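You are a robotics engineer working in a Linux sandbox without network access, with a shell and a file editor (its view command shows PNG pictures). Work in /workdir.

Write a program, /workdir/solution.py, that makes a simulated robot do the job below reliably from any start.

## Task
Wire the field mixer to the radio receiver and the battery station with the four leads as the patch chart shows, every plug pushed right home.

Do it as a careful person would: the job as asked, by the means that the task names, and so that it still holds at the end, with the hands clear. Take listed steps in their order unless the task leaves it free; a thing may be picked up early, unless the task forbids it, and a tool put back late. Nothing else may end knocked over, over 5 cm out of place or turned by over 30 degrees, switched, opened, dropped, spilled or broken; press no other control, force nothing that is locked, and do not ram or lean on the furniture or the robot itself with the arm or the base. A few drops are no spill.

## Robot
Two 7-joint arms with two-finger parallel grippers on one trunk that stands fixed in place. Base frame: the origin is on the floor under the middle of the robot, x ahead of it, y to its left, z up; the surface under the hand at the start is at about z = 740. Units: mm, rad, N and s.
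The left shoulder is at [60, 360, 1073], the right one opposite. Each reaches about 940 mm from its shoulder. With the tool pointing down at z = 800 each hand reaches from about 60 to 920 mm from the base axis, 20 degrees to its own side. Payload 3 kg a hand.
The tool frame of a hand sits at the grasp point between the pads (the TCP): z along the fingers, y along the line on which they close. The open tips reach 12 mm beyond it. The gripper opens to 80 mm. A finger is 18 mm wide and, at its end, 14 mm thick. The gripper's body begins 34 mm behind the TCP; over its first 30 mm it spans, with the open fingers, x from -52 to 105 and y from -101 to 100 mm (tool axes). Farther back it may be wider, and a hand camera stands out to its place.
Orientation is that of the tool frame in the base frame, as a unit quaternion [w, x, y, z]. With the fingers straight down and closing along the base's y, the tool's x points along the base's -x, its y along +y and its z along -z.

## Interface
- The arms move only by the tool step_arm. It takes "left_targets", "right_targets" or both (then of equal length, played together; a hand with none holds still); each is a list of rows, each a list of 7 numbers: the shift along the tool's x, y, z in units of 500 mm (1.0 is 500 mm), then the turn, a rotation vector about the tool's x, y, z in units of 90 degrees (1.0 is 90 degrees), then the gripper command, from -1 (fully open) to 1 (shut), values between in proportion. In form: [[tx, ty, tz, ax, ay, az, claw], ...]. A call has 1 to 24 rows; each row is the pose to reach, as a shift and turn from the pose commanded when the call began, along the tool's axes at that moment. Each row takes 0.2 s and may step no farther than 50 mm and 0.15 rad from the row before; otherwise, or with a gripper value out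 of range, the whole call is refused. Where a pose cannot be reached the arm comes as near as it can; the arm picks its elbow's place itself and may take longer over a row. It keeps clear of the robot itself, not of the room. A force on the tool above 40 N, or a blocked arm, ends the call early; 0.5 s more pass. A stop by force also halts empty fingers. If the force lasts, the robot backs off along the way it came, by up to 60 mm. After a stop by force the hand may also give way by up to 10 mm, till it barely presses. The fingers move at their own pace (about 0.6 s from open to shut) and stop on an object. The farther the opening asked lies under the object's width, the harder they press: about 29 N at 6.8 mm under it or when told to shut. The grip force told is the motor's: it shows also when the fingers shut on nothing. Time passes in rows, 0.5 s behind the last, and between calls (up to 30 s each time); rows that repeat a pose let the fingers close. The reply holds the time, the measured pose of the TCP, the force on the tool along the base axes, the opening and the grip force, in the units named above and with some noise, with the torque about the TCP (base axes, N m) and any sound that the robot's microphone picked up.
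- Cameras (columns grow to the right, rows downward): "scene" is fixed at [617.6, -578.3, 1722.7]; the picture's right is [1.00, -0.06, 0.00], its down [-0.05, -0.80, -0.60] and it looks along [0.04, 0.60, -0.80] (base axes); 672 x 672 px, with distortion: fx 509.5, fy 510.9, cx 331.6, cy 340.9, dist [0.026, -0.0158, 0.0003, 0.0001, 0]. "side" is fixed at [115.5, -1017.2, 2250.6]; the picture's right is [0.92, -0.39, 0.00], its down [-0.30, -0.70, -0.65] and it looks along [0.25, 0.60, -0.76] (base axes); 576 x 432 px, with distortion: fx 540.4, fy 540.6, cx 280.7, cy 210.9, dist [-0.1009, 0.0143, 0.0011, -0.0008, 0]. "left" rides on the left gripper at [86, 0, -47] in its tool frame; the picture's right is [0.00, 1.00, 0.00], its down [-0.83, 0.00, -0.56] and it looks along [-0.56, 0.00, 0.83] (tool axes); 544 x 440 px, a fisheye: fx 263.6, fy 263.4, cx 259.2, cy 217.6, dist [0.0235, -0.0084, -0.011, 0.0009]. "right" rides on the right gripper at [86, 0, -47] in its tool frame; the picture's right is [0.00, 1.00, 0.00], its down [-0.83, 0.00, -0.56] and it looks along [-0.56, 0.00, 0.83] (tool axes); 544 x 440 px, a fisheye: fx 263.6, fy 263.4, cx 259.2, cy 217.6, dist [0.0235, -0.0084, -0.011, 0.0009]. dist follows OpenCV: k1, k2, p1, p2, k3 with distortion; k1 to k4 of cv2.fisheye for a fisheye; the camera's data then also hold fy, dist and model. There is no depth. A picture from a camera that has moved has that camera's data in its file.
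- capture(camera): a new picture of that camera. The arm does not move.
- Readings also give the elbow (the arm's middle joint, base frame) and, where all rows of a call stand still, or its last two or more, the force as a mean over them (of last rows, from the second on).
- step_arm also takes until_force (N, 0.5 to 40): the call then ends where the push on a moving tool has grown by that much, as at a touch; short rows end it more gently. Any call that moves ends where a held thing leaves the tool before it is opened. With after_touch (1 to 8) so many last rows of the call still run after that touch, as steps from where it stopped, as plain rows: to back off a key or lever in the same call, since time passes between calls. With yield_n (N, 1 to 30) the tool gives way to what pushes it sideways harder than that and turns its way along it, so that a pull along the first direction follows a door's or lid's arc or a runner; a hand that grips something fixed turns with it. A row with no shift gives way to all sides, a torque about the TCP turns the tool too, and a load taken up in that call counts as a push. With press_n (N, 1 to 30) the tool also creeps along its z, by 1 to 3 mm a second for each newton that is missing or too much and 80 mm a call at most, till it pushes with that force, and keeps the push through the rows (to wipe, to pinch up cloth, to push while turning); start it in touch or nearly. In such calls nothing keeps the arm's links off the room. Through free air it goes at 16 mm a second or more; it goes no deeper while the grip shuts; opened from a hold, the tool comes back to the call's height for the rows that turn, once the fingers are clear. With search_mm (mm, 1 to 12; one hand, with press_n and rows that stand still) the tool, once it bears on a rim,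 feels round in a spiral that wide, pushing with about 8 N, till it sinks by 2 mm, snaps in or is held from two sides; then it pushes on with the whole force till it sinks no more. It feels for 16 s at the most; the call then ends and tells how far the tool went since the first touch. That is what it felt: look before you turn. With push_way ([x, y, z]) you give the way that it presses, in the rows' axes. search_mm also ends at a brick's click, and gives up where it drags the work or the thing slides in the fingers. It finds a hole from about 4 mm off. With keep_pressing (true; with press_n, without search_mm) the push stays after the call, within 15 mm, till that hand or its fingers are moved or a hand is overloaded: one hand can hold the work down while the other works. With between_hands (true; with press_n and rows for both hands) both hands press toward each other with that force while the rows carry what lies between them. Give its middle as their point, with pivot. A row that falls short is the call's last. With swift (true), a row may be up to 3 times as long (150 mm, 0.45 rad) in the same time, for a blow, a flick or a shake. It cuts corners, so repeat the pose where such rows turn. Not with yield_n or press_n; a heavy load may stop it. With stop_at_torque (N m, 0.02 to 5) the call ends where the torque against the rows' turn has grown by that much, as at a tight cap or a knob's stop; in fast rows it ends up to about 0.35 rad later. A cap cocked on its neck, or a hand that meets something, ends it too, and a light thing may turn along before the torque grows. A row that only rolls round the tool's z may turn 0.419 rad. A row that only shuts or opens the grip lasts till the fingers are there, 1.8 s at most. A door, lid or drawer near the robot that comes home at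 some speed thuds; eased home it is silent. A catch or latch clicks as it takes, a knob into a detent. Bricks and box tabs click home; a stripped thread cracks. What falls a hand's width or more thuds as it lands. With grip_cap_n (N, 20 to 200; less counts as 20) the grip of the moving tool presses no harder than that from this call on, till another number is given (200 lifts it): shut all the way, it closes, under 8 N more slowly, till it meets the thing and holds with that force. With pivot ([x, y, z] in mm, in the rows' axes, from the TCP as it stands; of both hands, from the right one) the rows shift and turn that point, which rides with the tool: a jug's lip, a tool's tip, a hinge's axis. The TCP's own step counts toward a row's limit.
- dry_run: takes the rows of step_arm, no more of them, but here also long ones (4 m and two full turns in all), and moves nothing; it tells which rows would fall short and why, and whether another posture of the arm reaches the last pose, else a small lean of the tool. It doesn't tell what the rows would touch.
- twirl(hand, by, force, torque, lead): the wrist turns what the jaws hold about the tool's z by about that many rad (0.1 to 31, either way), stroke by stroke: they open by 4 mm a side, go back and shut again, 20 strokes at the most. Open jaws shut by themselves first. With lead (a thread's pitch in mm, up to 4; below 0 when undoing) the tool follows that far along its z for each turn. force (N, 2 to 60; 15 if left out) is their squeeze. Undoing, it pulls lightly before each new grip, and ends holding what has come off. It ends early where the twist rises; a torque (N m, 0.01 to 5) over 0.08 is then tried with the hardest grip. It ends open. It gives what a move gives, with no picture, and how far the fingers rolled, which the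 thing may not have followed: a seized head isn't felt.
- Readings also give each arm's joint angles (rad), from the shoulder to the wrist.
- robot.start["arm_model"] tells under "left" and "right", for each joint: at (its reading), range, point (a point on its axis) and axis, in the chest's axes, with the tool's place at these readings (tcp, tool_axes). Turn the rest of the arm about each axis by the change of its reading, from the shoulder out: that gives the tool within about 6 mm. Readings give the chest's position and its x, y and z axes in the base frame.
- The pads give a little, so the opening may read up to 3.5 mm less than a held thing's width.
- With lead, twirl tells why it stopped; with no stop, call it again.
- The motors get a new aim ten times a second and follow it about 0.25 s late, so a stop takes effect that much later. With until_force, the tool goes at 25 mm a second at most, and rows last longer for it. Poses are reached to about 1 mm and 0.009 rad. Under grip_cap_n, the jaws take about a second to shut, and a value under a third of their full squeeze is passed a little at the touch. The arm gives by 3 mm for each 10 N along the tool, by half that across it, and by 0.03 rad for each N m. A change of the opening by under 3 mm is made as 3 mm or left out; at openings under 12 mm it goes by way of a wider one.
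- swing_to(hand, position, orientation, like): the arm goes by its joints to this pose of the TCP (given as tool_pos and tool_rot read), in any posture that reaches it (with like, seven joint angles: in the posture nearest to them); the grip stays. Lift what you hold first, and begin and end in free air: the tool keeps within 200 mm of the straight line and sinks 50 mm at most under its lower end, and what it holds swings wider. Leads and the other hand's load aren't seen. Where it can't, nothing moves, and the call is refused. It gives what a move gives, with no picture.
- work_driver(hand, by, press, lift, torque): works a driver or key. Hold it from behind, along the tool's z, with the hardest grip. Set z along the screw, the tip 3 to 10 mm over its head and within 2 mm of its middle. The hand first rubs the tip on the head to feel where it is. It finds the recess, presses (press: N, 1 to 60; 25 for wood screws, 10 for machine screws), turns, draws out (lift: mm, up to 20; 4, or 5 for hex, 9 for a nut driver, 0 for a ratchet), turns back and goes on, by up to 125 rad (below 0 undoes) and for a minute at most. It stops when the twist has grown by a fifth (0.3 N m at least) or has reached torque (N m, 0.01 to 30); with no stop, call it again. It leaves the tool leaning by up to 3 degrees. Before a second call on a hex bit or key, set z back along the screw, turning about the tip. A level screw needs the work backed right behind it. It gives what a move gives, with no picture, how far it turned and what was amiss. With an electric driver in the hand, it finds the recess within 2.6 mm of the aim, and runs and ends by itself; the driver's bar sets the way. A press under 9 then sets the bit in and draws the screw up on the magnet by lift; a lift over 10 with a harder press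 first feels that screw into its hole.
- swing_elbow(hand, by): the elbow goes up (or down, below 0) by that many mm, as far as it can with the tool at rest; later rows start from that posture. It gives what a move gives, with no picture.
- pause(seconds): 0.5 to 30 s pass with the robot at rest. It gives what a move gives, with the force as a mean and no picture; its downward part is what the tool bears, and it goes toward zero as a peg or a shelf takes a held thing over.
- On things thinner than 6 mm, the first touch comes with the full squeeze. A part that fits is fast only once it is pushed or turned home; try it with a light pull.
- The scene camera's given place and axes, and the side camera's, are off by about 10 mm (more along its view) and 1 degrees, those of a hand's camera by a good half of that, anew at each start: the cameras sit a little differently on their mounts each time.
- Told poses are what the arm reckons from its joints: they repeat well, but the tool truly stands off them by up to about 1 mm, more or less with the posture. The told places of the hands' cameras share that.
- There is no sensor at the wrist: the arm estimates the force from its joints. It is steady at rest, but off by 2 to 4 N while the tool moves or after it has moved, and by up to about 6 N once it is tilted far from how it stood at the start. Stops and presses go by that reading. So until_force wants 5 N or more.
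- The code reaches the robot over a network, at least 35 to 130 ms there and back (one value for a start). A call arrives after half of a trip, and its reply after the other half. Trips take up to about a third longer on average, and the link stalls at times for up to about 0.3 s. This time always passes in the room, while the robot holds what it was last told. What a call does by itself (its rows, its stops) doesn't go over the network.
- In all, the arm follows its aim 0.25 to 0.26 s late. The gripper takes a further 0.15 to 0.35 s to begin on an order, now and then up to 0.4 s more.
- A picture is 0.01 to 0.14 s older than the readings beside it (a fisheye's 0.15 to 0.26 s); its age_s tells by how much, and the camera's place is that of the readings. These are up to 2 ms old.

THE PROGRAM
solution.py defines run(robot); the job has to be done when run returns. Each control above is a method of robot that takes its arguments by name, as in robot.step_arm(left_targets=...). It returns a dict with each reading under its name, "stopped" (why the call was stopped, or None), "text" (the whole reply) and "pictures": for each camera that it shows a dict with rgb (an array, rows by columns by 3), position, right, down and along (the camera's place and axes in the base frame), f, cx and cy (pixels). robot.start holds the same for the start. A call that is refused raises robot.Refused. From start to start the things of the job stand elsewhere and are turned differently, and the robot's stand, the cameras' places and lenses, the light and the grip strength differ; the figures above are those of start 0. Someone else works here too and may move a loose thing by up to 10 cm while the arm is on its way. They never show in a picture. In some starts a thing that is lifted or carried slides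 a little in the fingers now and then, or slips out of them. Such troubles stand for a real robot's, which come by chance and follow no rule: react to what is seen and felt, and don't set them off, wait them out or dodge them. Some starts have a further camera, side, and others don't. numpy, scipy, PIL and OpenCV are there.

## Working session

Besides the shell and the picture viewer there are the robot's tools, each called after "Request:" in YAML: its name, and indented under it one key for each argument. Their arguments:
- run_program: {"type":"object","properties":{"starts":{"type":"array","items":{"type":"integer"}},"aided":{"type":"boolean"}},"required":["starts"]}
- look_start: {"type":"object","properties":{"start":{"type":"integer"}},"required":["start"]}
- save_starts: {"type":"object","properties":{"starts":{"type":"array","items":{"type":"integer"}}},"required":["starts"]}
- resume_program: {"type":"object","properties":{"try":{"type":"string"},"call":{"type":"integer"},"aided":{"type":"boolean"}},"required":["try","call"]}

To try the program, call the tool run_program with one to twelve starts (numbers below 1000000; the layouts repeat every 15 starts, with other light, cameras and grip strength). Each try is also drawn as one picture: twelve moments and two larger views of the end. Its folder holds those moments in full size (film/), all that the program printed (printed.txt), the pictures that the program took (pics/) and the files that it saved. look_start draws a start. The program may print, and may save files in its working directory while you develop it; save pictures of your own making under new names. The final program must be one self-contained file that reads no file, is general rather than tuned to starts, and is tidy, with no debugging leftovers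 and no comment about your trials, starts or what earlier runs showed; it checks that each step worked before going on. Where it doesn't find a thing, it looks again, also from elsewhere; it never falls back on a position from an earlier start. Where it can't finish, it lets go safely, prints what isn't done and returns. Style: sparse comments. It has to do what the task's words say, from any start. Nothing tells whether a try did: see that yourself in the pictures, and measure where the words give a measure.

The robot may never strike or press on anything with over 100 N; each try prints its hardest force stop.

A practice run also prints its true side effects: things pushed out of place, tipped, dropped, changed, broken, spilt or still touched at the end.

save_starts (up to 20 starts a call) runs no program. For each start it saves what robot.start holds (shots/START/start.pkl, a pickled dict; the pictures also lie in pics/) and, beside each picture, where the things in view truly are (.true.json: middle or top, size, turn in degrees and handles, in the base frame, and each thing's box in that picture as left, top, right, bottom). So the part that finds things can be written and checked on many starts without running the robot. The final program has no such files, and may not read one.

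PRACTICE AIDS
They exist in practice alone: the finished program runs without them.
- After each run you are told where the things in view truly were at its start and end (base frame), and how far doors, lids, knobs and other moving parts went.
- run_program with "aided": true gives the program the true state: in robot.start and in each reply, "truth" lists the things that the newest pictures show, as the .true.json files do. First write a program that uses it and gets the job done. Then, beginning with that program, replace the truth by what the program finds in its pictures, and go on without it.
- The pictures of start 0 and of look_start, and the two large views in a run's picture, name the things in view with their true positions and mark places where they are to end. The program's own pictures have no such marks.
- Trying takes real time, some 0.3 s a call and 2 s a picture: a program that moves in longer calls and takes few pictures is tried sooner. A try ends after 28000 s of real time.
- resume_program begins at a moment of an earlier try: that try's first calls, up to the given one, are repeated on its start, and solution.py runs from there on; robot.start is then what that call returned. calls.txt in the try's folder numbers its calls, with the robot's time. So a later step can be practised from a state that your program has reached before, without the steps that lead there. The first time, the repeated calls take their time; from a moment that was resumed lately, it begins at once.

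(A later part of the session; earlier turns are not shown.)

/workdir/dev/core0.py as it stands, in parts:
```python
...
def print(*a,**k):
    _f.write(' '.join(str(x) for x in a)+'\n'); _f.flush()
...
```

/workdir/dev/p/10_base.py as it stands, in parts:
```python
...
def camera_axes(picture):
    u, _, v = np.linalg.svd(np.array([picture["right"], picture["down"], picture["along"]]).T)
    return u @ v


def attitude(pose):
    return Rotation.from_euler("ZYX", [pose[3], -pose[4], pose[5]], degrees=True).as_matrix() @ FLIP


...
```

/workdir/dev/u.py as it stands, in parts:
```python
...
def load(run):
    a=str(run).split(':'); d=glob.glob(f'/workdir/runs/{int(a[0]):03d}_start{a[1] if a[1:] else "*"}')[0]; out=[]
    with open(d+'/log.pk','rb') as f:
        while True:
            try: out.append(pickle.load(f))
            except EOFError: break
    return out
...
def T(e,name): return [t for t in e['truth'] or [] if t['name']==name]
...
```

```bash
cd /workdir/runs/028_start31; ls; grep '^#' dbg.txt | grep -v -e '# push' -e '# pinch' -e '# pic' | cut -c1-210 | head -150
```

```text
calls.txt
dbg.txt
film
film.png
log.pk
pics
printed.txt
solution.py
state.pk
# ===== advance ['yellow', ('mixer', 'TC')] call 41
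# plugs yellow [(array([ 903., -242.,  746.,   72.]), 0.95), (array([ 941., -254.,  746.,   76.]), 0.9)]
# rake [ 916.72 -254.32  754.32  187.05  -25.      0.  ] 2.94 -45.45
# lower [ 0.58  0.12  1.48 -0.18  0.34 -0.26] [-1.1  0.7  2.7] 
# ===== advance ['yellow', ('mixer', 'TC')] call 50
# plugs yellow [(array([ 870., -239.,  746.,   82.]), 0.96), (array([ 941., -254.,  746.,   76.]), 0.89)]
# rake [ 885.29 -251.76  754.32  187.49  -25.      0.  ] 32.88 -20.23
# lower [ 0.31 -0.14  1.08 -0.05 -0.03 -0.35] [ 1.3 -1.   1.5] 
# ===== advance ['yellow', ('mixer', 'TC')] call 60
# plugs yellow [(array([ 809., -244.,  746.,  104.]), 0.96), (array([ 935., -284.,  746.,  -96.]), 0.82)]
# plugs yellow [(array([ 806., -243.,  746.,  106.]), 1.01), (array([ 942., -253.,  746.,   72.]), 1.01)]
# closer [ 806.31 -244.14  745.64  105.22    0.  ] 0.97 False [(array([-1.6 , -0.89,  0.36]), 90)]
# lower [ 0.31 -0.03  2.43 -0.15 -0.25 -0.13] [-3.3 -1.4  5.4] 
# held0 [22.43  0.   -9.96  0.    0.  ] 19.80 34.97
# SETBACK the yellow plug is not in the fingers
# lower [ 0.57 -0.35  0.33  0.12  0.16  0.15] [ 1.6 -0.6 -1.4] 
# ===== advance ['yellow', ('mixer', 'TC')] call 79
# plugs yellow []
# plugs yellow []
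# plugs yellow []
# plugs yellow []
# plugs yellow []
# plugs yellow [(array([ 809., -243.,  746.,  104.]), 0.97), (array([ 946., -254.,  746.,   70.]), 0.94)]
# plugs yellow [(array([ 942., -253.,  746.,   72.]), 1.01), (array([ 804., -243.,  746.,  108.]), 1.01)]
# closer [ 805.41 -244.98  745.64  106.27    0.  ] 1.00 False [(array([-0.78, -0.76,  0.36]), 90)]
# lower [ 0.23  0.4   2.53 -0.21 -0.32 -0.1 ] [-2.9  0.1  4.8] 
# held0 [ 22.06   0.   -10.06   0.     0.  ] 10.60 35.06
# laid [([577.0, 186.0, 883.0], 102), ([400.0, -50.0, 746.0], 90)] [ 489.05  183.74 1239.64]
# dev [742.52 208.61 790.65  -3.36] 5 [[739.8, 206.5, -3.0]]
# held [22.06  1.34 -9.32  0.45  1.42] share 0.88 rise 1.09 tilt 0.42 10.60 [(array([-1.58, -1.16,  0.04]), 90)]
# hole [739.17 148.6  791.68] [-0.02 -0.38  0.98] [742.44 208.89 790.7   -3.1 ]
# hold [-0.18  0.87  0.38 -0.12  0.11 -0.88] [ -1.5   1.5 -22.9] [ -3.55  -1.13 -12.95] 100.96
# ===== advance ['yellow', ('mixer', 'TC')] call 142
# gap yellow -0.24 share 0.85 true [2.5]
# dev [742.67 209.19 790.72  -3.02] 6 [[740.8, 206.5, -3.0]]
# ===== advance ['white', ('mixer', 'DC')] call 144
# plugs white [(array([ 760., -276.,  746.,  104.]), 0.98), (array([ 720., -292.,  746.,  112.]), 0.97)]
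# plugs white [(array([ 717., -291.,  746.,  112.]), 0.99), (array([ 756., -274.,  746.,  104.]), 0.99)]
# closer [ 717.14 -293.31  745.64  112.33    0.  ] 0.94 False [(array([-1.19, -0.77,  0.36]), 90)]
# lower [ 0.51  0.17  2.03 -0.1  -0.21  0.12] [-2.4 -0.2  4.2] 
# held0 [22.16  0.   -9.46  0.    0.  ] 10.60 119.82
# laid [([578.0, 152.0, 887.0], 102), ([459.0, -59.0, 746.0], 90)] [ 529.4   -80.64 1239.64]
# wide search mixer 0 5
# dev [733.35 202.78 790.71  -3.19] 5 [[740.8, 206.5, -3.0]]
# held [22.14  1.08 -8.45  0.29  2.58] share 0.88 rise 1.46 tilt 1.58 10.60 [(array([-1.02,  2.5 ,  5.62]), 90)]
# hole [726.8  105.01 787.83] [ 0.15  2.22 -2.79] [733.52 202.56 790.63  -3.94]
# hold [-0.5   0.55  0.25 -0.04  0.42 -0.56] [  3.5   0.2 -22.1] [ -2.19  -0.49 -11.14] 109.79
# ===== advance ['white', ('mixer', 'DC')] call 188
# gap white -0.96 share 0.97 true [-5.1]
# dev [735.08 202.11 790.61  -3.07] 5 [[740.8, 206.5, -3.0]]
# ===== advance ['white', ('station', 'DC')] call 190
# plugs white [(array([468., -75., 746., -98.]), 0.99)]
# plugs white [(array([468., -77., 746., -98.]), 0.98)]
# closer [469.02 -74.4  745.64 -98.13  -0.  ] 0.88 False [(array([-0.52, -0.22,  0.36]), 90)]
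# lower [-0.23 -0.18  0.03  0.06  0.25 -0.15] [ 1.1  0.2 -0.9] 
# held0 [21.79  0.   -7.46  0.    0.  ] 10.30 268.29
# wide search station 0 2
# dev [718.82 -44.06 791.27  -3.39] 2 [[726.9, -43.4, -3.0]]
# held [21.78  0.96 -7.93  0.19  2.24] share 0.75 rise -0.08 tilt 1.24 10.30 [(array([4.2 , 2.56, 2.4 ]), 91)]
# hole [716.17 -79.63 788.2 ] [-0.   -0.07 -3.07] [718.22 -44.62 791.27  -3.35]
# hold [-0.2   0.84 -0.31 -0.26 -0.37 -0.79] [ -0.2   0.8 -23.3] [ -3.13  -0.4  -12.29] 89.96
# ===== advance ['white', ('station', 'DC')] call 228
# gap white 1.12 share 0.94 true [-4.9]
# dev [720.94 -44.87 791.26  -3.11] 2 [[727.9, -43.4, -3.0]]
# ===== advance ['yellow', ('station', 'TC')] call 230
# plugs yellow [(array([ 406.,  -49.,  746., -118.]), 1.0)]
# plugs yellow [(array([ 404.,  -52.,  746., -122.]), 1.01)]
# closer [ 405.69  -50.26  745.64 -122.08    0.  ] 0.85 False [(array([-0.42,  0.21,  0.36]), 90)]
# lower [ 0.12  0.11  0.33 -0.02 -0.25  0.04] [ 2.3 -0.1  1.7] 
# held0 [22.16  0.   -7.96  0.    0.  ] 10.60 268.35
# dev [726.09 -42.95 791.26  -3.02] 2 [[727.9, -43.4, -3.0]]
# held [22.16  0.39 -7.53 -0.28  1.45] share 0.94 rise 0.79 tilt 0.45 10.60 [(array([-0.03,  0.4 ,  0.21]), 90)]
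# hole [727.4   -8.07 790.98] [-0.   -0.03 -0.27] [725.78 -43.   791.26  -2.65]
# hold [-0.04 -0.22  1.1   0.4  -0.14  0.7 ] [  1.   -1.2 -22.7] [ -2.54   0.64 -11.45] 123.16
# ===== advance ['yellow', ('station', 'TC')] call 273
# gap yellow 0.14 share 0.88 true [-1.0]
# dev [727.31 -42.6  791.25  -2.77] 2 [[727.9, -43.4, -3.0]]
# ===== advance ['blue', ('receiver', 'B')] call 275
# plugs blue [(array([630., 690., 747., -78.]), 1.02), (array([583., 662., 747., -84.]), 1.0)]
# plugs blue [(array([629., 688., 747., -80.]), 1.02), (array([583., 660., 747., -86.]), 1.0)]
# closer [582.24 661.94 746.64 -85.77   0.  ] 0.85 False [(array([-0.13, -0.86,  0.36]), 90)]
# lower [-0.22 -0.28  0.23  0.49 -0.06 -0.17] [1.3 0.8 1.2] 
# held0 [21.73  0.   -6.56  0.    0.  ] 12.40 168.68
# laid [([598.0, 485.0, 888.0], 102), ([486.0, 251.0, 747.0], 90)] [ 545.26  240.63 1239.64]
# dev [752.78 465.73 790.77  -2.9 ] 2 [[753.9, 461.5, -3.0]]
# held [21.73  0.37 -5.98 -0.43  1.8 ] share 1.00 rise 1.52 tilt 0.80 12.40 [(array([ 0.5 , -0.06,  0.09]), 90)]
# hole [750.76 431.28 790.71] [ 0.01  0.19 -0.06] [752.65 466.04 790.77  -3.11]
# ===== advance ['blue', ('receiver', 'B')] call 312
# gap blue 11.21 share 0.97 true [10.3]
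# dev [752.06 465.95 790.77  -2.95] 2 [[754.9, 461.5, -3.0]]
# ===== advance ['blue', ('receiver', 'B')] call 329
# gap blue 12.76 share 0.94 true [12.7]
# dev [752.4  465.73 790.77  -2.78] 2 [[754.9, 461.5, -3.0]]
# ===== advance ['blue', ('receiver', 'B')] call 346
# gap blue 13.19 share 0.94 true [12.9]
# dev [752.52 465.74 790.77  -2.75] 2 [[754.9, 461.5, -3.0]]
# ===== advance ['blue', ('receiver', 'B')] call 363
# gap blue 13.04 share 0.97 true [12.3]
# dev [752.92 465.72 790.77  -2.62] 2 [[754.9, 461.5, -3.0]]
# ===== advance ['blue', ('receiver', 'B')] call 380
# gap blue 6.27 share 0.91 true [6.7]
# dev [753.25 465.51 790.77  -2.54] 2 [[754.8, 460.6, -2.0]]
# regrip 0.00 160.55 [ 0.65 -0.3   0.43  0.01  0.03 -0.05] [0.  2.2 1.1]
# levelled [0.4 0.6 0.8] [(array([-0.39, -0.15,  0.12]), 89)]
# ===== advance ['blue', ('receiver', 'B')] call 400
# gap blue -0.49 share 0.94 true [-0.4]
# dev [753.96 464.89 790.76  -2.17] 2 [[755.8, 459.6, -2.0]]
# ===== advance ['blue', ('mixer', 'IN 3')] call 402
# plugs blue [(array([492., 246., 747., -94.]), 0.97)]
# plugs blue [(array([492., 243., 747., -94.]), 0.99)]
# closer [492.34 245.62 746.64 -92.87  -0.  ] 0.71 False [(array([-0.36, -0.61,  0.36]), 90)]
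# lower [ 0.36  0.01  0.43 -0.06 -0.13  0.12] [0.3 1.6 2. ] 
# held0 [21.21  0.   -6.66  0.    0.  ] 12.70 348.82
# wide search mixer 1 5
# dev [741.03 206.13 790.61  -2.6 ] 5 [[741.8, 206.5, -3.0]]
# held [21.21  0.44 -6.4  -0.36  1.58] share 1.00 rise 1.08 tilt 0.58 12.70 [(array([-0.32,  0.29, -0.05]), 90)]
# hole [741.77 225.92 790.48] [-0.   -0.1  -0.13] [740.88 206.04 790.61  -2.57]
# ===== advance ['blue', ('mixer', 'IN 3')] call 441
# gap blue -0.54 share 0.88 true [0.0]
# dev [741.15 206.18 790.6   -2.48] 6 [[741.8, 206.5, -3.0]]
# ===== advance ['red', ('receiver', 'A')] call 443
# plugs red [(array([668., 712., 747., -84.]), 0.98), (array([711., 717., 747., -76.]), 0.97)]
# plugs red [(array([709., 714., 747., -80.]), 1.01), (array([668., 710., 747., -84.]), 1.01)]
# closer [667.5  711.68 746.64 -84.19   0.  ] 0.82 False [(array([-0.34,  0.04,  0.36]), 90)]
# lower [ 0.63 -0.37  0.33 -0.05 -0.12  0.17] [0.  0.6 0.9] 
# held0 [21.59  0.   -6.76  0.    0.  ] 12.40 73.00
# laid [([603.0, 483.0, 888.0], 103), ([312.0, 313.0, 747.0], 90)] [ 548.68  309.82 1239.64]
# dev [753.74 464.97 790.76  -2.16] 2 [[755.8, 459.6, -2.0]]
# held [21.58  0.47 -6.4  -0.06  1.86] share 1.00 rise 1.34 tilt 0.86 12.40 [(array([0.32, 0.36, 0.19]), 90)]
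# hole [755.11 500.02 790.78] [0.   0.03 0.02] [753.76 465.02 790.76  -2.2 ]
# ===== advance ['red', ('receiver', 'A')] call 482
# gap red 11.30 share 0.94 true [10.8]
# dev [755.12 466.61 790.76  -2.69] 2 [[756.9, 461.5, -3.0]]
# ===== advance ['red', ('receiver', 'A')] call 499
# gap red 12.84 share 0.91 true [11.9]
# dev [755.23 466.59 790.76  -2.77] 2 [[756.9, 461.5, -3.0]]
# ===== advance ['red', ('receiver', 'A')] call 516
# gap red 13.22 share 0.97 true [12.9]
# dev [755.2  466.12 790.76  -2.72] 2 [[756.9, 461.5, -3.0]]
# ===== advance ['red', ('receiver', 'A')] call 533
# gap red 13.28 share 0.97 true [13.3]
# dev [755.61 466.2  790.76  -2.73] 2 [[757.9, 461.5, -3.0]]
# ===== advance ['red', ('receiver', 'A')] call 550
# gap red 13.31 share 1.00 true [12.4]
# dev [755.74 466.03 790.75  -2.72] 2 [[757.9, 461.5, -3.0]]
# ===== advance ['red', ('receiver', 'A')] call 567
# gap red 13.25 share 1.00 true [12.6]
# dev [755.91 466.09 790.75  -2.72] 2 [[757.9, 461.5, -3.0]]
# ===== advance ['red', ('receiver', 'A')] call 584
# gap red 12.99 share 0.97 true [12.8]
```

```bash
cd /workdir/runs/028_start31; grep -n -i 'force' dbg.txt | grep '^[0-9]*:t' | cut -c1-260 | head -30; cat printed.txt | head -30
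```

```text
16:t 75.5 r [ 885.3  -259.2   757.5   186.89  -24.54   -0.14] e[10.4   0.25 -0.3 ] F[-0.7 -1.2 -0.7] op 0.0 ['stopped in row 7 (right hand): the force on the tool changed by as much as was asked; the commanded pose now l']
45:t 120.0 r [ 812.5  -265.7   755.6   105.5     7.82   -0.25] e[ 0.41 -0.33  2.53] F[ 1.5  0.1 -0.9] op 19.8 ['stops so far: 1, the hardest at 40 N', 'stopped in row 1 (right hand): the force on the tool passed its limit at 40 N (the readings are from after t
788:t 823.1 l [738.8  515.4  813.7  -92.48  -0.04  24.34] e[1.47 0.58 2.25] F[0.  0.9 0.1] op 69.0 ['stops so far: 2, the hardest at 40 N', 'stopped in row 2 (left hand): the force on the tool passed its limit at 40 N (the readings are from after the ']
838:t 868.2 l [737.1  515.3  813.6  -92.65   0.01  24.26] e[-0.54  0.59  2.16] F[0.3 0.8 1.7] op 69.5 ['stops so far: 3, the hardest at 40 N', 'stopped in row 2 (left hand): the force on the tool passed its limit at 40 N (the readings are from after the ']
863:t 890.2 l [737.5  514.   813.8  -92.83   0.05  24.34] e[-0.49 -0.57  2.37] F[0.2 1.4 0. ] op 68.8 ['stops so far: 4, the hardest at 40 N', 'stopped in row 2 (left hand): the force on the tool passed its limit at 40 N (the readings are from after the ']
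1043:t 1049.6 l [725.4  319.7  815.1  -92.32   0.22  30.02] e[-0.05 -0.19  0.37] F[0.6 0.5 1.7] op 72.9 ['stops so far: 5, the hardest at 40 N', 'stopped in row 2 (left hand): the force on the tool passed its limit at 40 N (the readings are from after the ']
1257:t 1241.4 l [727.1  320.2  815.2  -92.71   0.12  29.84] e[0.51 0.16 0.45] F[-0.2  0.8  0.7] op 72.7 ['stops so far: 6, the hardest at 40 N', 'stopped in row 2 (left hand): the force on the tool passed its limit at 40 N (the readings are from after the ']
1307:t 1286.1 l [727.   320.1  815.5  -93.16  -0.09  29.76] e[0.06 0.06 0.76] F[ 0.8  1.1 -0.9] op 72.9 ['stops so far: 7, the hardest at 40 N', 'stopped in row 2 (left hand): the force on the tool passed its limit at 40 N (the readings are from after the ']
1332:t 1308.5 l [726.5  320.   815.2  -92.81  -0.16  29.92] e[-0.69 -0.25  0.45] F[-0.1  1.4 -0.2] op 73.1 ['stops so far: 8, the hardest at 40 N', 'stopped in row 2 (left hand): the force on the tool passed its limit at 40 N (the readings are from after the '
Setback: the yellow plug is not in the fingers.
debug cap
```

```bash
cd /workdir/runs/028_start31; sed -n 38,50p dbg.txt | cut -c1-330; grep -n "advance" dbg.txt | head -12
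```

```text
# pic 3 above right
# plugs yellow [(array([ 806., -243.,  746.,  106.]), 1.01), (array([ 942., -253.,  746.,   72.]), 1.01)]
# closer [ 806.31 -244.14  745.64  105.22    0.  ] 0.97 False [(array([-1.6 , -0.89,  0.36]), 90)]
t 116.1 r [ 811.9  -265.2   774.7   105.06    7.86    0.11] e[-0.19  0.17 -0.37] F[ 1.8 -0.3 -1.2] op 26.0 
t 117.7 r [ 811.7  -265.2   756.1   105.06    7.86    0.11] e[-0.39  0.17  1.03] F[ 1.2 -0.4 -0.3] op 26.0 
t 118.9 r [ 812.4  -265.4   755.5   105.07    7.75   -0.13] e[ 0.31 -0.03  2.43] F[-3.3 -1.4  5.4] op 25.5 
# lower [ 0.31 -0.03  2.43 -0.15 -0.25 -0.13] [-3.3 -1.4  5.4] 
t 120.0 r [ 812.5  -265.7   755.6   105.5     7.82   -0.25] e[ 0.41 -0.33  2.53] F[ 1.5  0.1 -0.9] op 19.8 ['stops so far: 1, the hardest at 40 N', 'stopped in row 1 (right hand): the force on the tool passed its limit at 40 N (the readings are from after the']
# held0 [22.43  0.   -9.96  0.    0.  ] 19.80 34.97
# SETBACK the yellow plug is not in the fingers
# pic 4 setback scene
t 125.4 r [493.7  106.   849.1   40.11   8.02  -0.12] e[ 0.12 -0.45  1.24] F[ 2.1 -0.9 -0.9] op 0.0 ['stops so far: 1, the hardest at 40 N']
t 126.2 r [478.4  123.8  848.4   37.05   8.12   0.06] e[ 0.77 -1.25  0.63] F[ 2.2 -0.5 -1.8] op 0.0 ['stops so far: 1, the hardest at 40 N']
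5:# ===== advance ['yellow', ('mixer', 'TC')] call 41
18:# ===== advance ['yellow', ('mixer', 'TC')] call 50
32:# ===== advance ['yellow', ('mixer', 'TC')] call 60
59:# ===== advance ['yellow', ('mixer', 'TC')] call 79
153:# ===== advance ['yellow', ('mixer', 'TC')] call 142
158:# ===== advance ['white', ('mixer', 'DC')] call 144
225:# ===== advance ['white', ('mixer', 'DC')] call 188
230:# ===== advance ['white', ('station', 'DC')] call 190
289:# ===== advance ['white', ('station', 'DC')] call 228
294:# ===== advance ['yellow', ('station', 'TC')] call 230
362:# ===== advance ['yellow', ('station', 'TC')] call 273
367:# ===== advance ['blue', ('receiver', 'B')] call 275
```

```bash
cd /workdir/dev; cat > x.py <<'E'
from u import *
L=load(28)
for i,e in enumerate(L[:45]):
    if e['cam'] in('left','right'):
        p=e['pic']; ax=camera_axes(p)
        A=attitude(e['pose'])
        print(i,e['tag'],e['cam'],e['pose'].round(1),(A.T@(np.array(p['position'])-e['pose'][:3])).round(1), np.degrees(Rotation.from_matrix(A.T@ax).as_rotvec()).round(1), e['mount'][:3].round(1), p.get('age_s'))
E
python x.py
```

```text
0 find yellow right [ 689.6 -309.5 1000.4    0.2   -4.9   -0.2] [ 85.9   0.1 -47.5] [-26.9 -26.7  87.1] [  1.5 -45.8 -93.5] 0.193
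1 find yellow right [ 689.3 -311.1  999.2    0.2   -4.7    0.1] [ 86.    0.1 -47.7] [-26.8 -26.7  87.1] [  1.5 -45.8 -93.5] 0.2
2 find yellow right [ 690.5 -310.3  998.8   -0.2   -5.    -0. ] [ 85.9  -0.  -47.7] [-26.9 -26.7  87. ] [  1.5 -45.8 -93.5] 0.185
3 above right [ 808.4 -240.9  815.3  104.2    0.1   -0.2] [ 85.6   0.2 -47.5] [-26.9 -26.9  87.1] [  1.5 -45.8 -93.5] 0.19
5 find yellow right [ 477.2  126.4 1000.    -0.2   -5.    -0.4] [ 86.    0.1 -47.4] [-26.8 -26.6  87. ] [  1.5 -45.8 -93.5] 0.218
6 find yellow left [479.4 129.5 969.1  29.9  -4.9  -0.1] [ 85.7  -0.7 -47.3] [-26.9 -26.6  87.1] [ -1.5 -39.6 -89.6] 0.176
7 find yellow right [479.1 -79.8 968.2  30.3  -5.3  -0.1] [ 85.9   0.1 -47.5] [-27.  -26.8  87.1] [  1.5 -45.8 -93.5] 0.206
8 find yellow left [479.9 419.6 970.   30.1  -4.9   0.3] [ 85.7  -0.8 -46.8] [-26.9 -26.8  87.1] [ -1.5 -39.6 -89.6] 0.184
9 find yellow right [ 430.2 -329.6  968.5   30.    -5.2   -0. ] [ 86.2   0.1 -47.7] [-26.9 -26.7  87.1] [  1.5 -45.8 -93.5] 0.21
10 find yellow right [ 690.4 -310.3  970.3   30.    -5.3    0. ] [ 86.2   0.3 -47.3] [-27.  -26.7  87.1] [  1.5 -45.8 -93.5] 0.215
11 above right [ 809.1 -239.6  815.7  104.1   -0.2   -0.3] [ 85.6   0.5 -47.5] [-26.9 -26.9  87.1] [  1.5 -45.8 -93.5] 0.202
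14 panel right [567.4 186.8 890.   -2.7  19.7  -0. ] [ 85.7   0.1 -47.8] [-26.8 -26.7  87.1] [  1.5 -45.8 -93.5] 0.186
15 aim right [654.4 152.9 790.8  -5.    8.4  10. ] [ 85.8  -0.3 -47.9] [-26.8 -26.6  87.2] [  1.5 -45.8 -93.5] 0.197
17 check right [704.9 151.6 865.8  -3.   17.8   0.1] [ 86.3  -0.  -47.8] [-26.8 -26.7  87.1] [  1.5 -45.8 -93.5] 0.19
18 find white right [ 689.2 -309.  1001.2   -0.1   -4.9   -0.1] [ 86.1  -0.3 -47.5] [-26.8 -26.8  87. ] [  1.5 -45.8 -93.5] 0.188
19 above right [ 719.1 -289.7  814.5  112.2   -0.1   -0.3] [ 85.5   0.2 -47.6] [-27.  -26.8  87.1] [  1.5 -45.8 -93.5] 0.204
22 panel right [569.3 149.7 890.9  -3.3  20.1  -0. ] [ 86.   -0.  -47.4] [-26.9 -26.7  87.1] [  1.5 -45.8 -93.5] 0.185
23 aim right [642.7 108.  790.8  -3.6   8.    5. ] [ 86.1   0.3 -47.4] [-26.9 -26.7  87.1] [  1.5 -45.8 -93.5] 0.204
25 check right [692.3 105.7 865.7  -3.6  17.9  -0. ] [ 86.3   0.3 -47.6] [-26.8 -26.7  87.1] [  1.5 -45.8 -93.5] 0.203
26 find white right [458.5 -76.1 999.5  -0.2  -4.8  -0.4] [ 86.3   0.1 -47.3] [-26.9 -26.7  87. ] [  1.5 -45.8 -93.5] 0.204
27 above right [478.6 -76.3 813.9 -73.2  -0.1  -0.1] [ 85.8  -0.2 -47.5] [-26.7 -26.7  87. ] [  1.5 -45.8 -93.5] 0.202
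28 panel right [558.3 -21.  890.9  -3.4  20.1   0. ] [ 85.9  -0.  -47.7] [-26.8 -26.7  87.1] [  1.5 -45.8 -93.5] 0.188
29 aim right [630.9 -73.9 788.1  -3.3   7.8  -0.1] [ 86.3   0.4 -47.8] [-26.8 -26.7  87.1] [  1.5 -45.8 -93.5] 0.214
31 check right [681.8 -77.4 866.1  -3.3  17.8   0. ] [ 86.1   0.3 -48. ] [-26.8 -26.7  87.2] [  1.5 -45.8 -93.5] 0.214
32 find yellow right [419.4 187.8 999.6  -0.1  -5.   -0.2] [ 86.    0.  -47.7] [-26.8 -26.6  87.1] [  1.5 -45.8 -93.5] 0.208
33 above left [ 406.6  -51.8  811.7 -117.7   -0.2    0.1] [ 85.4   1.2 -47. ] [-26.6 -26.8  87.1] [ -1.5 -39.6 -89.6] 0.202
34 panel left [553.  -24.  891.4  -3.1  19.9   0.2] [ 85.6  -0.7 -46.9] [-26.8 -26.8  87.2] [ -1.5 -39.6 -89.6] 0.179
35 aim left [640.9  -3.9 788.8  -2.9   7.7  -0.3] [ 85.3  -0.5 -46.9] [-26.8 -26.7  87.2] [ -1.5 -39.6 -89.6] 0.174
37 check left [692.7  -7.2 866.8  -2.4  18.1  -0.2] [ 85.5  -0.7 -47. ] [-26.8 -26.7  87.1] [ -1.5 -39.6 -89.6] 0.178
38 find blue left [ 519.2  720.2 1000.    -0.1   -4.8   -0. ] [ 85.1  -0.9 -47. ] [-26.9 -26.7  87.1] [ -1.5 -39.6 -89.6] 0.185
39 above left [584.4 658.7 814.8 -83.9  -0.3  -0.1] [ 84.9   0.  -46.9] [-26.8 -26.7  87. ] [ -1.5 -39.6 -89.6] 0.197
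42 panel left [582.2 486.5 890.   -2.6  19.9  -0.5] [ 85.5  -0.8 -47.2] [-26.8 -26.6  87.1] [ -1.5 -39.6 -89.6] 0.201
43 aim left [664.8 435.9 787.5  -3.    7.9   0.4] [ 85.6  -0.8 -46.9] [-26.8 -26.7  87.1] [ -1.5 -39.6 -89.6] 0.186
44 check left [715.4 432.6 866.1  -2.9  18.2   0.2] [ 85.3  -0.7 -47. ] [-26.8 -26.7  87.1] [ -1.5 -39.6 -89.6] 0.2
```

```bash
cd /workdir/dev; python u.py 28 0.9 3 14 15 17 22 23 25 28 29 31
```

```text
(no output)
```

View /workdir/dev/a.png

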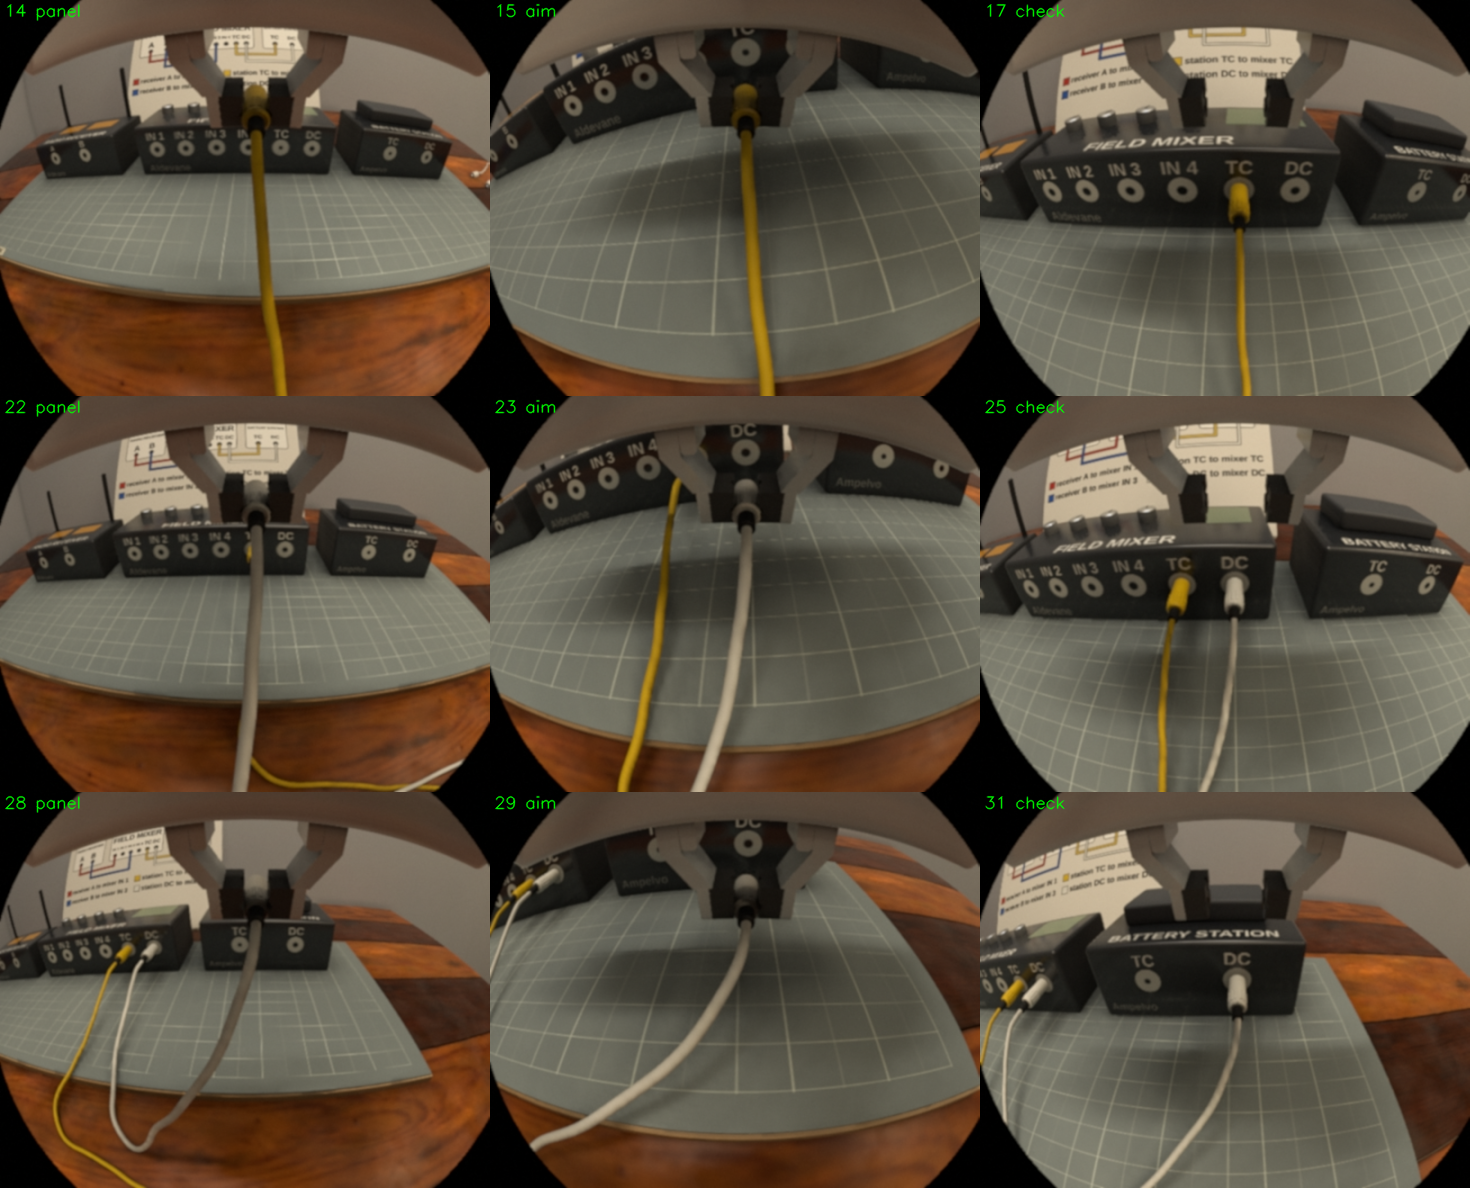

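```bash
cd /workdir/runs/028_start31; sed -n 158,229p dbg.txt | cut -c1-175 | grep -v '# pic'
```

```text
# ===== advance ['white', ('mixer', 'DC')] call 144
t 246.6 r [ 689.2  -309.   1001.2    -0.12   -4.93   -0.12] e[-0.8   1.    1.56] F[ 1.6  1.3 -0.7] op 0.0 ['stops so far: 1, the hardest at 40 N']
# plugs white [(array([ 760., -276.,  746.,  104.]), 0.98), (array([ 720., -292.,  746.,  112.]), 0.97)]
t 253.1 r [ 719.1  -289.7   814.5   112.17   -0.06   -0.32] e[ 0.5  -0.59 -0.27] F[ 1.3  0.7 -0.5] op 26.0 ['stops so far: 1, the hardest at 40 N']
# plugs white [(array([ 717., -291.,  746.,  112.]), 0.99), (array([ 756., -274.,  746.,  104.]), 0.99)]
# closer [ 717.14 -293.31  745.64  112.33    0.  ] 0.94 False [(array([-1.19, -0.77,  0.36]), 90)]
t 254.9 r [ 724.8  -314.    774.8   112.28    7.91    0.34] e[-0.69 -0.33 -0.27] F[0.  1.2 0.6] op 26.0 ['stops so far: 1, the hardest at 40 N']
t 256.5 r [ 725.8  -313.7   755.3   112.41    8.24   -0.14] e[ 0.31 -0.03  0.23] F[0.7 0.4 0.6] op 26.0 ['stops so far: 1, the hardest at 40 N']
t 257.6 r [ 726.   -313.5   755.1   112.23    7.79    0.12] e[0.51 0.17 2.03] F[-2.4 -0.2  4.2] op 25.8 ['stops so far: 1, the hardest at 40 N']
# lower [ 0.51  0.17  2.03 -0.1  -0.21  0.12] [-2.4 -0.2  4.2] 
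t 258.8 r [ 726.7  -313.3   755.1   112.15    7.66   -0.1 ] e[1.21 0.37 2.03] F[0.3 0.3 3.6] op 10.6 ['stops so far: 1, the hardest at 40 N']
# held0 [22.16  0.   -9.46  0.    0.  ] 10.60 119.82
t 260.3 r [ 723.9  -303.8   803.1   112.23    7.79    0.12] e[-0.27 -0.18 -2.  ] F[ 0.4  0.5 -2.3] op 10.6 ['stops so far: 1, the hardest at 40 N']
t 264.8 r [ 720.2  -304.9  1239.9   112.22    8.14    0.22] e[ 0.29 -0.76  0.26] F[ 1.3  0.  -0.8] op 10.6 ['stops so far: 1, the hardest at 40 N']
t 270.3 r [ 529.3   -79.8  1239.2    -2.52    8.26   -0.05] e[-0.1   0.84 -0.44] F[ 1.8 -1.  -1.1] op 10.6 ['stops so far: 1, the hardest at 40 N']
t 271.9 r [ 529.3   -79.8  1239.2    -2.52    8.26   -0.05] e[-0.1   0.84 -0.44] F[ 1.8 -1.  -1. ] op 10.6 ['stops so far: 1, the hardest at 40 N']
t 276.8 r [570.3  150.3  890.5   -3.3   19.69   0.22] e[ 0.98  0.06 -0.22] F[ 0.  -0.3 -1.6] op 10.6 ['stops so far: 1, the hardest at 40 N']
# laid [([578.0, 152.0, 887.0], 102), ([459.0, -59.0, 746.0], 90)] [ 529.4   -80.64 1239.64]
t 278.3 r [569.3  149.7  890.9   -3.26  20.06  -0.01] e[-0.02 -0.54  0.18] F[ 0.4 -0.6 -1.7] op 10.6 ['stops so far: 1, the hardest at 40 N']
# wide search mixer 0 5
# dev [733.35 202.78 790.71  -3.19] 5 [[740.8, 206.5, -3.0]]
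t 281.3 r [642.7  108.   790.8   -3.57   8.     4.96] e[0.94 0.22 0.63] F[ 0.7  0.3 -2.2] op 10.6 ['stops so far: 1, the hardest at 40 N']
# held [22.14  1.08 -8.45  0.29  2.58] share 0.88 rise 1.46 tilt 1.58 10.60 [(array([-1.02,  2.5 ,  5.62]), 90)]
# hole [726.8  105.01 787.83] [ 0.15  2.22 -2.79] [733.52 202.56 790.63  -3.94]
t 282.8 r [682.7  107.5  797.1   -4.84   8.06   5.06] e[ 0.01  0.27 -0.16] F[ 0.7 -0.9 -2.7] op 10.6 ['stops so far: 1, the hardest at 40 N']
t 284.4 r [690.   106.3  797.4   -4.84   8.06   5.06] e[-0.67 -0.38  0.14] F[ 1.5 -1.  -1.5] op 10.6 ['stops so far: 1, the hardest at 40 N']
t 285.6 r [693.   105.8  797.3   -4.84   8.06   5.06] e[-0.16 -0.71  0.04] F[ 0.5 -0.9 -1.7] op 10.6 ['stops so far: 1, the hardest at 40 N']
# push 11.60 0.12 1.00 [ 1.  -0.1  0.2] [ 0.16  0.71 -0.04] False 
t 286.7 r [695.2  105.9  797.3   -4.84   8.06   5.06] e[-0.33 -0.44  0.04] F[ 0.7 -1.1 -1.4] op 10.6 ['stops so far: 1, the hardest at 40 N']
# push 9.41 0.30 0.79 [ 0.8  0.1 -0.1] [ 0.33  0.44 -0.04] False 
t 287.9 r [698.1  106.   797.6   -4.84   8.06   5.06] e[ 0.15 -0.18  0.34] F[ 0.1 -0.7 -1.4] op 10.6 ['stops so far: 1, the hardest at 40 N']
# push 6.52 -0.16 1.42 [ 1.4 -0.3 -0.1] [-0.15  0.18 -0.34] False 
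t 289.1 r [700.2  105.6  797.4   -4.84   8.06   5.06] e[-0.02 -0.42  0.14] F[ 0.6 -0.3 -1.9] op 10.6 ['stops so far: 1, the hardest at 40 N']
# push 4.40 -0.01 0.95 [ 0.9 -0.7  0.4] [ 0.02  0.42 -0.14] False 
t 290.2 r [702.3  105.7  797.4   -4.84   8.06   5.06] e[-0.3  -0.16  0.14] F[ 0.7  0.1 -1.6] op 10.6 ['stops so far: 1, the hardest at 40 N']
# push 2.31 0.29 0.87 [ 0.8 -1.1  0.1] [ 0.3   0.16 -0.14] False 
t 291.4 r [703.9  105.5  796.9   -4.84   7.94   5.05] e[-1.1  -0.19 -0.36] F[-1.7  0.4 -1.8] op 10.6 ['stops so far: 1, the hardest at 40 N']
# push 0.72 1.09 3.29 [ 3.2 -1.4  0.3] [1.1  0.19 0.36] False 
t 292.6 r [705.7  105.4  795.2   -4.83   7.83   5.05] e[-1.1  -0.17 -2.06] F[-2.7  0.6 -4.1] op 10.6 ['stops so far: 1, the hardest at 40 N']
# push -1.06 1.09 4.30 [ 4.2 -1.6  2.6] [1.1  0.17 2.06] False 
t 293.6 r [705.7  105.4  795.    -4.84   7.94   5.17] e[-0.5   0.03 -0.2 ] F[-0.8  1.3 -3. ] op 10.6 ['stops so far: 1, the hardest at 40 N']
t 297.7 l [750.8  285.2  897.2   85.94 -28.18   0.15] e[-0.54 -1.33 -0.25] F[1.2 1.4 1.4] op 0.0 ['stops so far: 1, the hardest at 40 N']
t 299.7 l [747.1  237.   839.5   86.15 -27.76  -0.03] e[-0.8   0.35 -0.95] F[2.  0.1 1.4] op 0.0 ['stops so far: 1, the hardest at 40 N']
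t 302.3 l [747.5  237.2  837.7   86.13 -27.68  -0.12] e[-0.4   0.55  7.25] F[-5.8  0.  17.8] op 0.0 ['stops so far: 1, the hardest at 40 N']
t 303.4 l [747.4  237.2  837.7   86.16 -27.57  -0.36] e[0.88 0.51 9.38] F[-3.6 -0.1 20.5] op 0.0 ['stops so far: 1, the hardest at 40 N']
t 304.6 l [747.4  237.2  837.7   86.02 -27.58  -0.56] e[ 2.19  0.49 11.14] F[-1.5 -0.1 23.5] op 0.0 ['stops so far: 1, the hardest at 40 N']
# hold [-0.5   0.55  0.25 -0.04  0.42 -0.56] [  3.5   0.2 -22.1] [ -2.19  -0.49 -11.14] 109.79
t 305.9 r [706.7  105.3  794.9   -4.84   7.94   5.17] e[-1.99  0.11 -0.3 ] F[-3.4  0.6 -3.9] op 10.6 ['stops so far: 1, the hardest at 40 N']
# push -2.08 2.00 5.00 [ 4.9 -1.6  2.4] [ 1.99 -0.11  0.3 ] False 
t 307.0 r [708.6  105.3  795.    -4.95   7.82   5.05] e[-2.6   0.08  0.18] F[-7.9 -1.6 -2.9] op 10.6 ['stops so far: 1, the hardest at 40 N']
# push -3.96 2.60 9.34 [9.4 0.6 1.4] [ 2.6  -0.08 -0.18] False 
t 308.2 r [709.8  105.2  795.    -4.94   7.83   4.94] e[-3.88  0.3   0.34] F[-10.6  -3.1  -1.7] op 10.6 ['stops so far: 1, the hardest at 40 N']
# push -5.17 3.90 11.93 [12.1  2.1  0.2] [ 3.88 -0.3  -0.34] False 
t 309.4 r [713.2  104.9  794.8   -4.84   7.94   5.17] e[-2.95  0.65  0.17] F[-5.7  1.4 -2.9] op 10.6 ['heard: snap', 'stops so far: 1, the hardest at 40 N']
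# push -8.60 2.98 7.35 [ 7.2 -2.4  1.4] [ 2.95 -0.65 -0.17] True 
t 310.4 r [713.2  104.9  794.8   -4.85   8.05   5.17] e[-0.5   0.03  0.  ] F[-0.8  2.1 -3.7] op 10.6 ['stops so far: 1, the hardest at 40 N']
t 312.1 l [748.4  286.7  885.8   86.15 -27.76  -0.03] e[ -2.47  -0.38 -11.9 ] F[-1.1  0.4 -0.2] op 0.0 ['stops so far: 1, the hardest at 40 N']
t 316.3 l [ 400.8   620.8  1049.1    -0.34    0.23   -0.23] e[ 0.8  0.8 -0.9] F[0.3 0.6 1.2] op 0.0 ['stops so far: 1, the hardest at 40 N']
t 317.5 r [714.2  104.4  795.2   -4.85   8.05   5.17] e[ 0.5  -0.47  0.4 ] F[ 1.2  0.4 -2. ] op 23.5 ['stops so far: 1, the hardest at 40 N']
t 318.6 r [708.   101.4  830.1   -4.85   8.05   5.17] e[-1.07 -0.27  0.39] F[ 1.8  0.1 -2.9] op 23.5 ['stops so far: 1, the hardest at 40 N']
# ===== advance ['white', ('mixer', 'DC')] call 188
t 320.4 r [692.3  105.7  865.7   -3.6   17.85  -0.02] e[0.57 0.5  0.07] F[ 1.4 -1.9 -1.1] op 26.5 ['stops so far: 1, the hardest at 40 N']
# gap white -0.96 share 0.97 true [-5.1]
# dev [735.08 202.11 790.61  -3.07] 5 [[740.8, 206.5, -3.0]]
```

```bash
cd /workdir/runs/028_start31; sed -n 95,152p dbg.txt | cut -c1-165 | grep -v '# pic' | grep -v '^t.* l ' ; sed -n 100,104p calls.txt | cut -c1-200
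```

```text
t 186.5 r [ 494.    168.9  1238.4     0.69    8.38   -0.05] e[-2.07 -1.2  -1.24] F[ 0.5 -1.7 -1.9] op 10.6 ['stops so far: 1, the hardest at 40 N']
t 188.8 r [ 486.5   183.1  1238.4    -2.64    8.38   -0.04] e[-2.55 -0.64 -1.24] F[ 1.1 -1.6 -1.2] op 10.6 ['stops so far: 1, the hardest at 40 N']
t 193.0 r [567.2  187.2  891.4   -2.68  19.81   0.  ] e[-0.44  0.37  0.76] F[ 1.2 -0.3 -1.1] op 10.6 ['stops so far: 1, the hardest at 40 N']
# laid [([577.0, 186.0, 883.0], 102), ([400.0, -50.0, 746.0], 90)] [ 489.05  183.74 1239.64]
t 194.5 r [567.4  186.8  890.    -2.68  19.7   -0.  ] e[-0.24 -0.03 -0.64] F[ 1.5 -0.4 -1.5] op 10.6 ['stops so far: 1, the hardest at 40 N']
# dev [742.52 208.61 790.65  -3.36] 5 [[739.8, 206.5, -3.0]]
t 197.0 r [654.4  152.9  790.8   -5.01   8.43  10.04] e[ 1.31 -0.84  0.09] F[ 0.8  1.1 -2.6] op 10.6 ['stops so far: 1, the hardest at 40 N']
# held [22.06  1.34 -9.32  0.45  1.42] share 0.88 rise 1.09 tilt 0.42 10.60 [(array([-1.58, -1.16,  0.04]), 90)]
# hole [739.17 148.6  791.68] [-0.02 -0.38  0.98] [742.44 208.89 790.7   -3.1 ]
t 198.3 r [689.8  149.4  801.8   -4.38   7.68  10.19] e[-1.28 -0.06  0.21] F[ 0.8  1.4 -1. ] op 10.6 ['stops so far: 1, the hardest at 40 N']
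t 200.1 r [700.3  149.3  801.7   -4.74   7.88  10.11] e[1.23 0.28 0.11] F[ 0.3  0.8 -2.3] op 10.6 ['stops so far: 1, the hardest at 40 N']
t 201.3 r [702.4  148.9  801.4   -4.74   7.88  10.11] e[ 0.83  0.01 -0.19] F[-0.4 -0.2 -2. ] op 10.6 ['stops so far: 1, the hardest at 40 N']
# push 14.66 -0.83 0.64 [ 0.7  1.  -0.3] [-0.83 -0.01  0.19] False 
t 202.5 r [702.6  148.9  801.3   -4.83   7.76  10.  ] e[-1.43  0.14 -0.29] F[-6.3 -2.5 -0.5] op 10.6 ['stops so far: 1, the hardest at 40 N']
# push 14.48 1.43 6.41 [ 6.6  3.3 -1.8] [ 1.43 -0.14  0.29] False 
t 203.7 r [704.7  148.2  801.4   -4.82   7.65   9.99] e[-0.31  0.19 -0.53] F[-3.  -1.2 -3.3] op 10.6 ['stops so far: 1, the hardest at 40 N']
# push 12.36 0.32 3.19 [3.3 2.  1. ] [ 0.31 -0.19  0.53] False 
t 204.8 r [705.9  147.8  801.4   -4.82   7.65   9.99] e[-0.93 -0.11 -0.53] F[-4.6 -1.6 -2.7] op 10.6 ['stops so far: 1, the hardest at 40 N']
# push 11.14 0.93 4.76 [4.9 2.4 0.4] [0.93 0.11 0.53] False 
t 206.0 r [708.1  147.7  801.3   -4.6    7.66  10.09] e[-0.14  0.28 -0.57] F[-2.1  0.5 -4.1] op 10.6 ['stops so far: 1, the hardest at 40 N']
# push 8.95 0.16 2.38 [2.4 0.3 1.8] [ 0.14 -0.28  0.57] False 
t 207.2 r [709.3  147.7  801.3   -4.71   7.66   9.99] e[-0.97  0.39 -0.57] F[-5.8 -1.2 -3.3] op 10.6 ['stops so far: 1, the hardest at 40 N']
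# push 7.74 0.99 5.98 [6.1 2.  1. ] [ 0.97 -0.39  0.57] False 
t 208.3 r [709.8  147.8  801.    -4.59   7.67   9.98] e[-1.58  0.9  -0.71] F[-7.8 -1.3 -2.8] op 10.6 ['stops so far: 1, the hardest at 40 N']
# push 7.25 1.63 7.97 [8.1 2.1 0.5] [ 1.58 -0.9   0.71] False 
t 209.5 r [710.   147.8  801.1   -4.7    7.54   9.98] e[-2.36  1.35 -0.54] F[-8.9 -1.7 -2.7] op 10.6 ['stops so far: 1, the hardest at 40 N']
# push 7.07 2.43 9.05 [9.2 2.5 0.4] [ 2.36 -1.35  0.54] False 
t 210.7 r [710.7  147.8  801.5   -4.58   7.55   9.97] e[-2.63  1.9  -0.07] F[-10.3  -1.5  -2.5] op 10.6 ['stops so far: 1, the hardest at 40 N']
# push 6.37 2.73 10.46 [10.6  2.3  0.2] [ 2.63 -1.9   0.07] False 
t 211.8 r [710.9  147.7  801.4   -4.37   7.68  10.08] e[-3.4   2.32 -0.14] F[-11.1   0.5  -1.2] op 10.6 ['stops so far: 1, the hardest at 40 N']
# push 6.15 3.52 11.37 [11.4  0.3 -1.1] [ 3.4  -2.32  0.14] False 
t 212.8 r [710.9  147.9  801.3   -4.83   7.76  10.  ] e[-0.5   0.23 -0.1 ] F[-5.9 -2.2 -2.1] op 10.6 ['stops so far: 1, the hardest at 40 N']
# hold [-0.18  0.87  0.38 -0.12  0.11 -0.88] [ -1.5   1.5 -22.9] [ -3.55  -1.13 -12.95] 100.96
t 226.5 r [711.1  147.9  801.4   -4.71   7.65  10.1 ] e[-2.76  0.94 -0.04] F[-9.5 -1.9 -2.1] op 10.6 ['stops so far: 1, the hardest at 40 N']
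# push 5.96 2.81 9.64 [ 9.8  2.7 -0.2] [ 2.76 -0.94  0.04] False 
t 227.7 r [714.6  147.6  801.4   -4.61   7.78  10.1 ] e[-1.73  1.34 -0.07] F[-6.9 -0.4 -2.7] op 10.6 ['heard: snap', 'stops so far: 1, the hardest at 40 N']
# push 2.43 1.80 7.12 [7.2 1.2 0.4] [ 1.73 -1.34  0.07] True 
t 228.8 r [715.6  147.4  801.3   -4.61   7.78  10.1 ] e[-2.06  1.36 -0.13] F[-8.5 -1.2 -1.9] op 10.6 ['stops so far: 1, the hardest at 40 N']
# push 1.42 2.13 8.68 [ 8.8  2.  -0.4] [ 2.06 -1.36  0.13] False 
t 230.0 r [715.6  147.4  801.3   -4.38   7.8   10.08] e[-3.04  1.79 -0.19] F[-8.6  0.5 -2.3] op 10.6 ['stops so far: 1, the hardest at 40 N']
# push 1.42 3.13 8.87 [8.9 0.3 0. ] [ 3.04 -1.79  0.19] False 
t 231.2 r [715.7  147.4  801.3   -4.48   7.68   9.97] e[-3.94  1.84 -0.19] F[-13.6  -2.6  -0.8] op 10.6 ['stops so far: 1, the hardest at 40 N']
# push 1.34 4.03 13.70 [13.9  3.4 -1.5] [ 3.94 -1.84  0.19] False 
t 232.1 r [715.6  147.5  801.2   -4.61   7.89   9.99] e[-0.6   0.13 -0.1 ] F[-4.9 -2.5 -2.7] op 10.6 ['stops so far: 1, the hardest at 40 N']
t 239.7 r [715.8  147.5  801.3   -4.74   7.88  10.11] e[-0.4   0.13  0.  ] F[-0.1 -0.9 -2. ] op 23.7 ['stops so far: 1, the hardest at 40 N']
t 240.8 r [711.2  140.8  835.5   -4.75   7.99  10.12] e[ 0.61 -0.97  0.07] F[ 2.   0.8 -3.1] op 23.7 ['stops so far: 1, the hardest at 40 N']
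100 173.7 s step_arm
101 174.8 s step_arm
102 176.2 s step_arm
103 181.0 s step_arm
104 181.1 s capture
```

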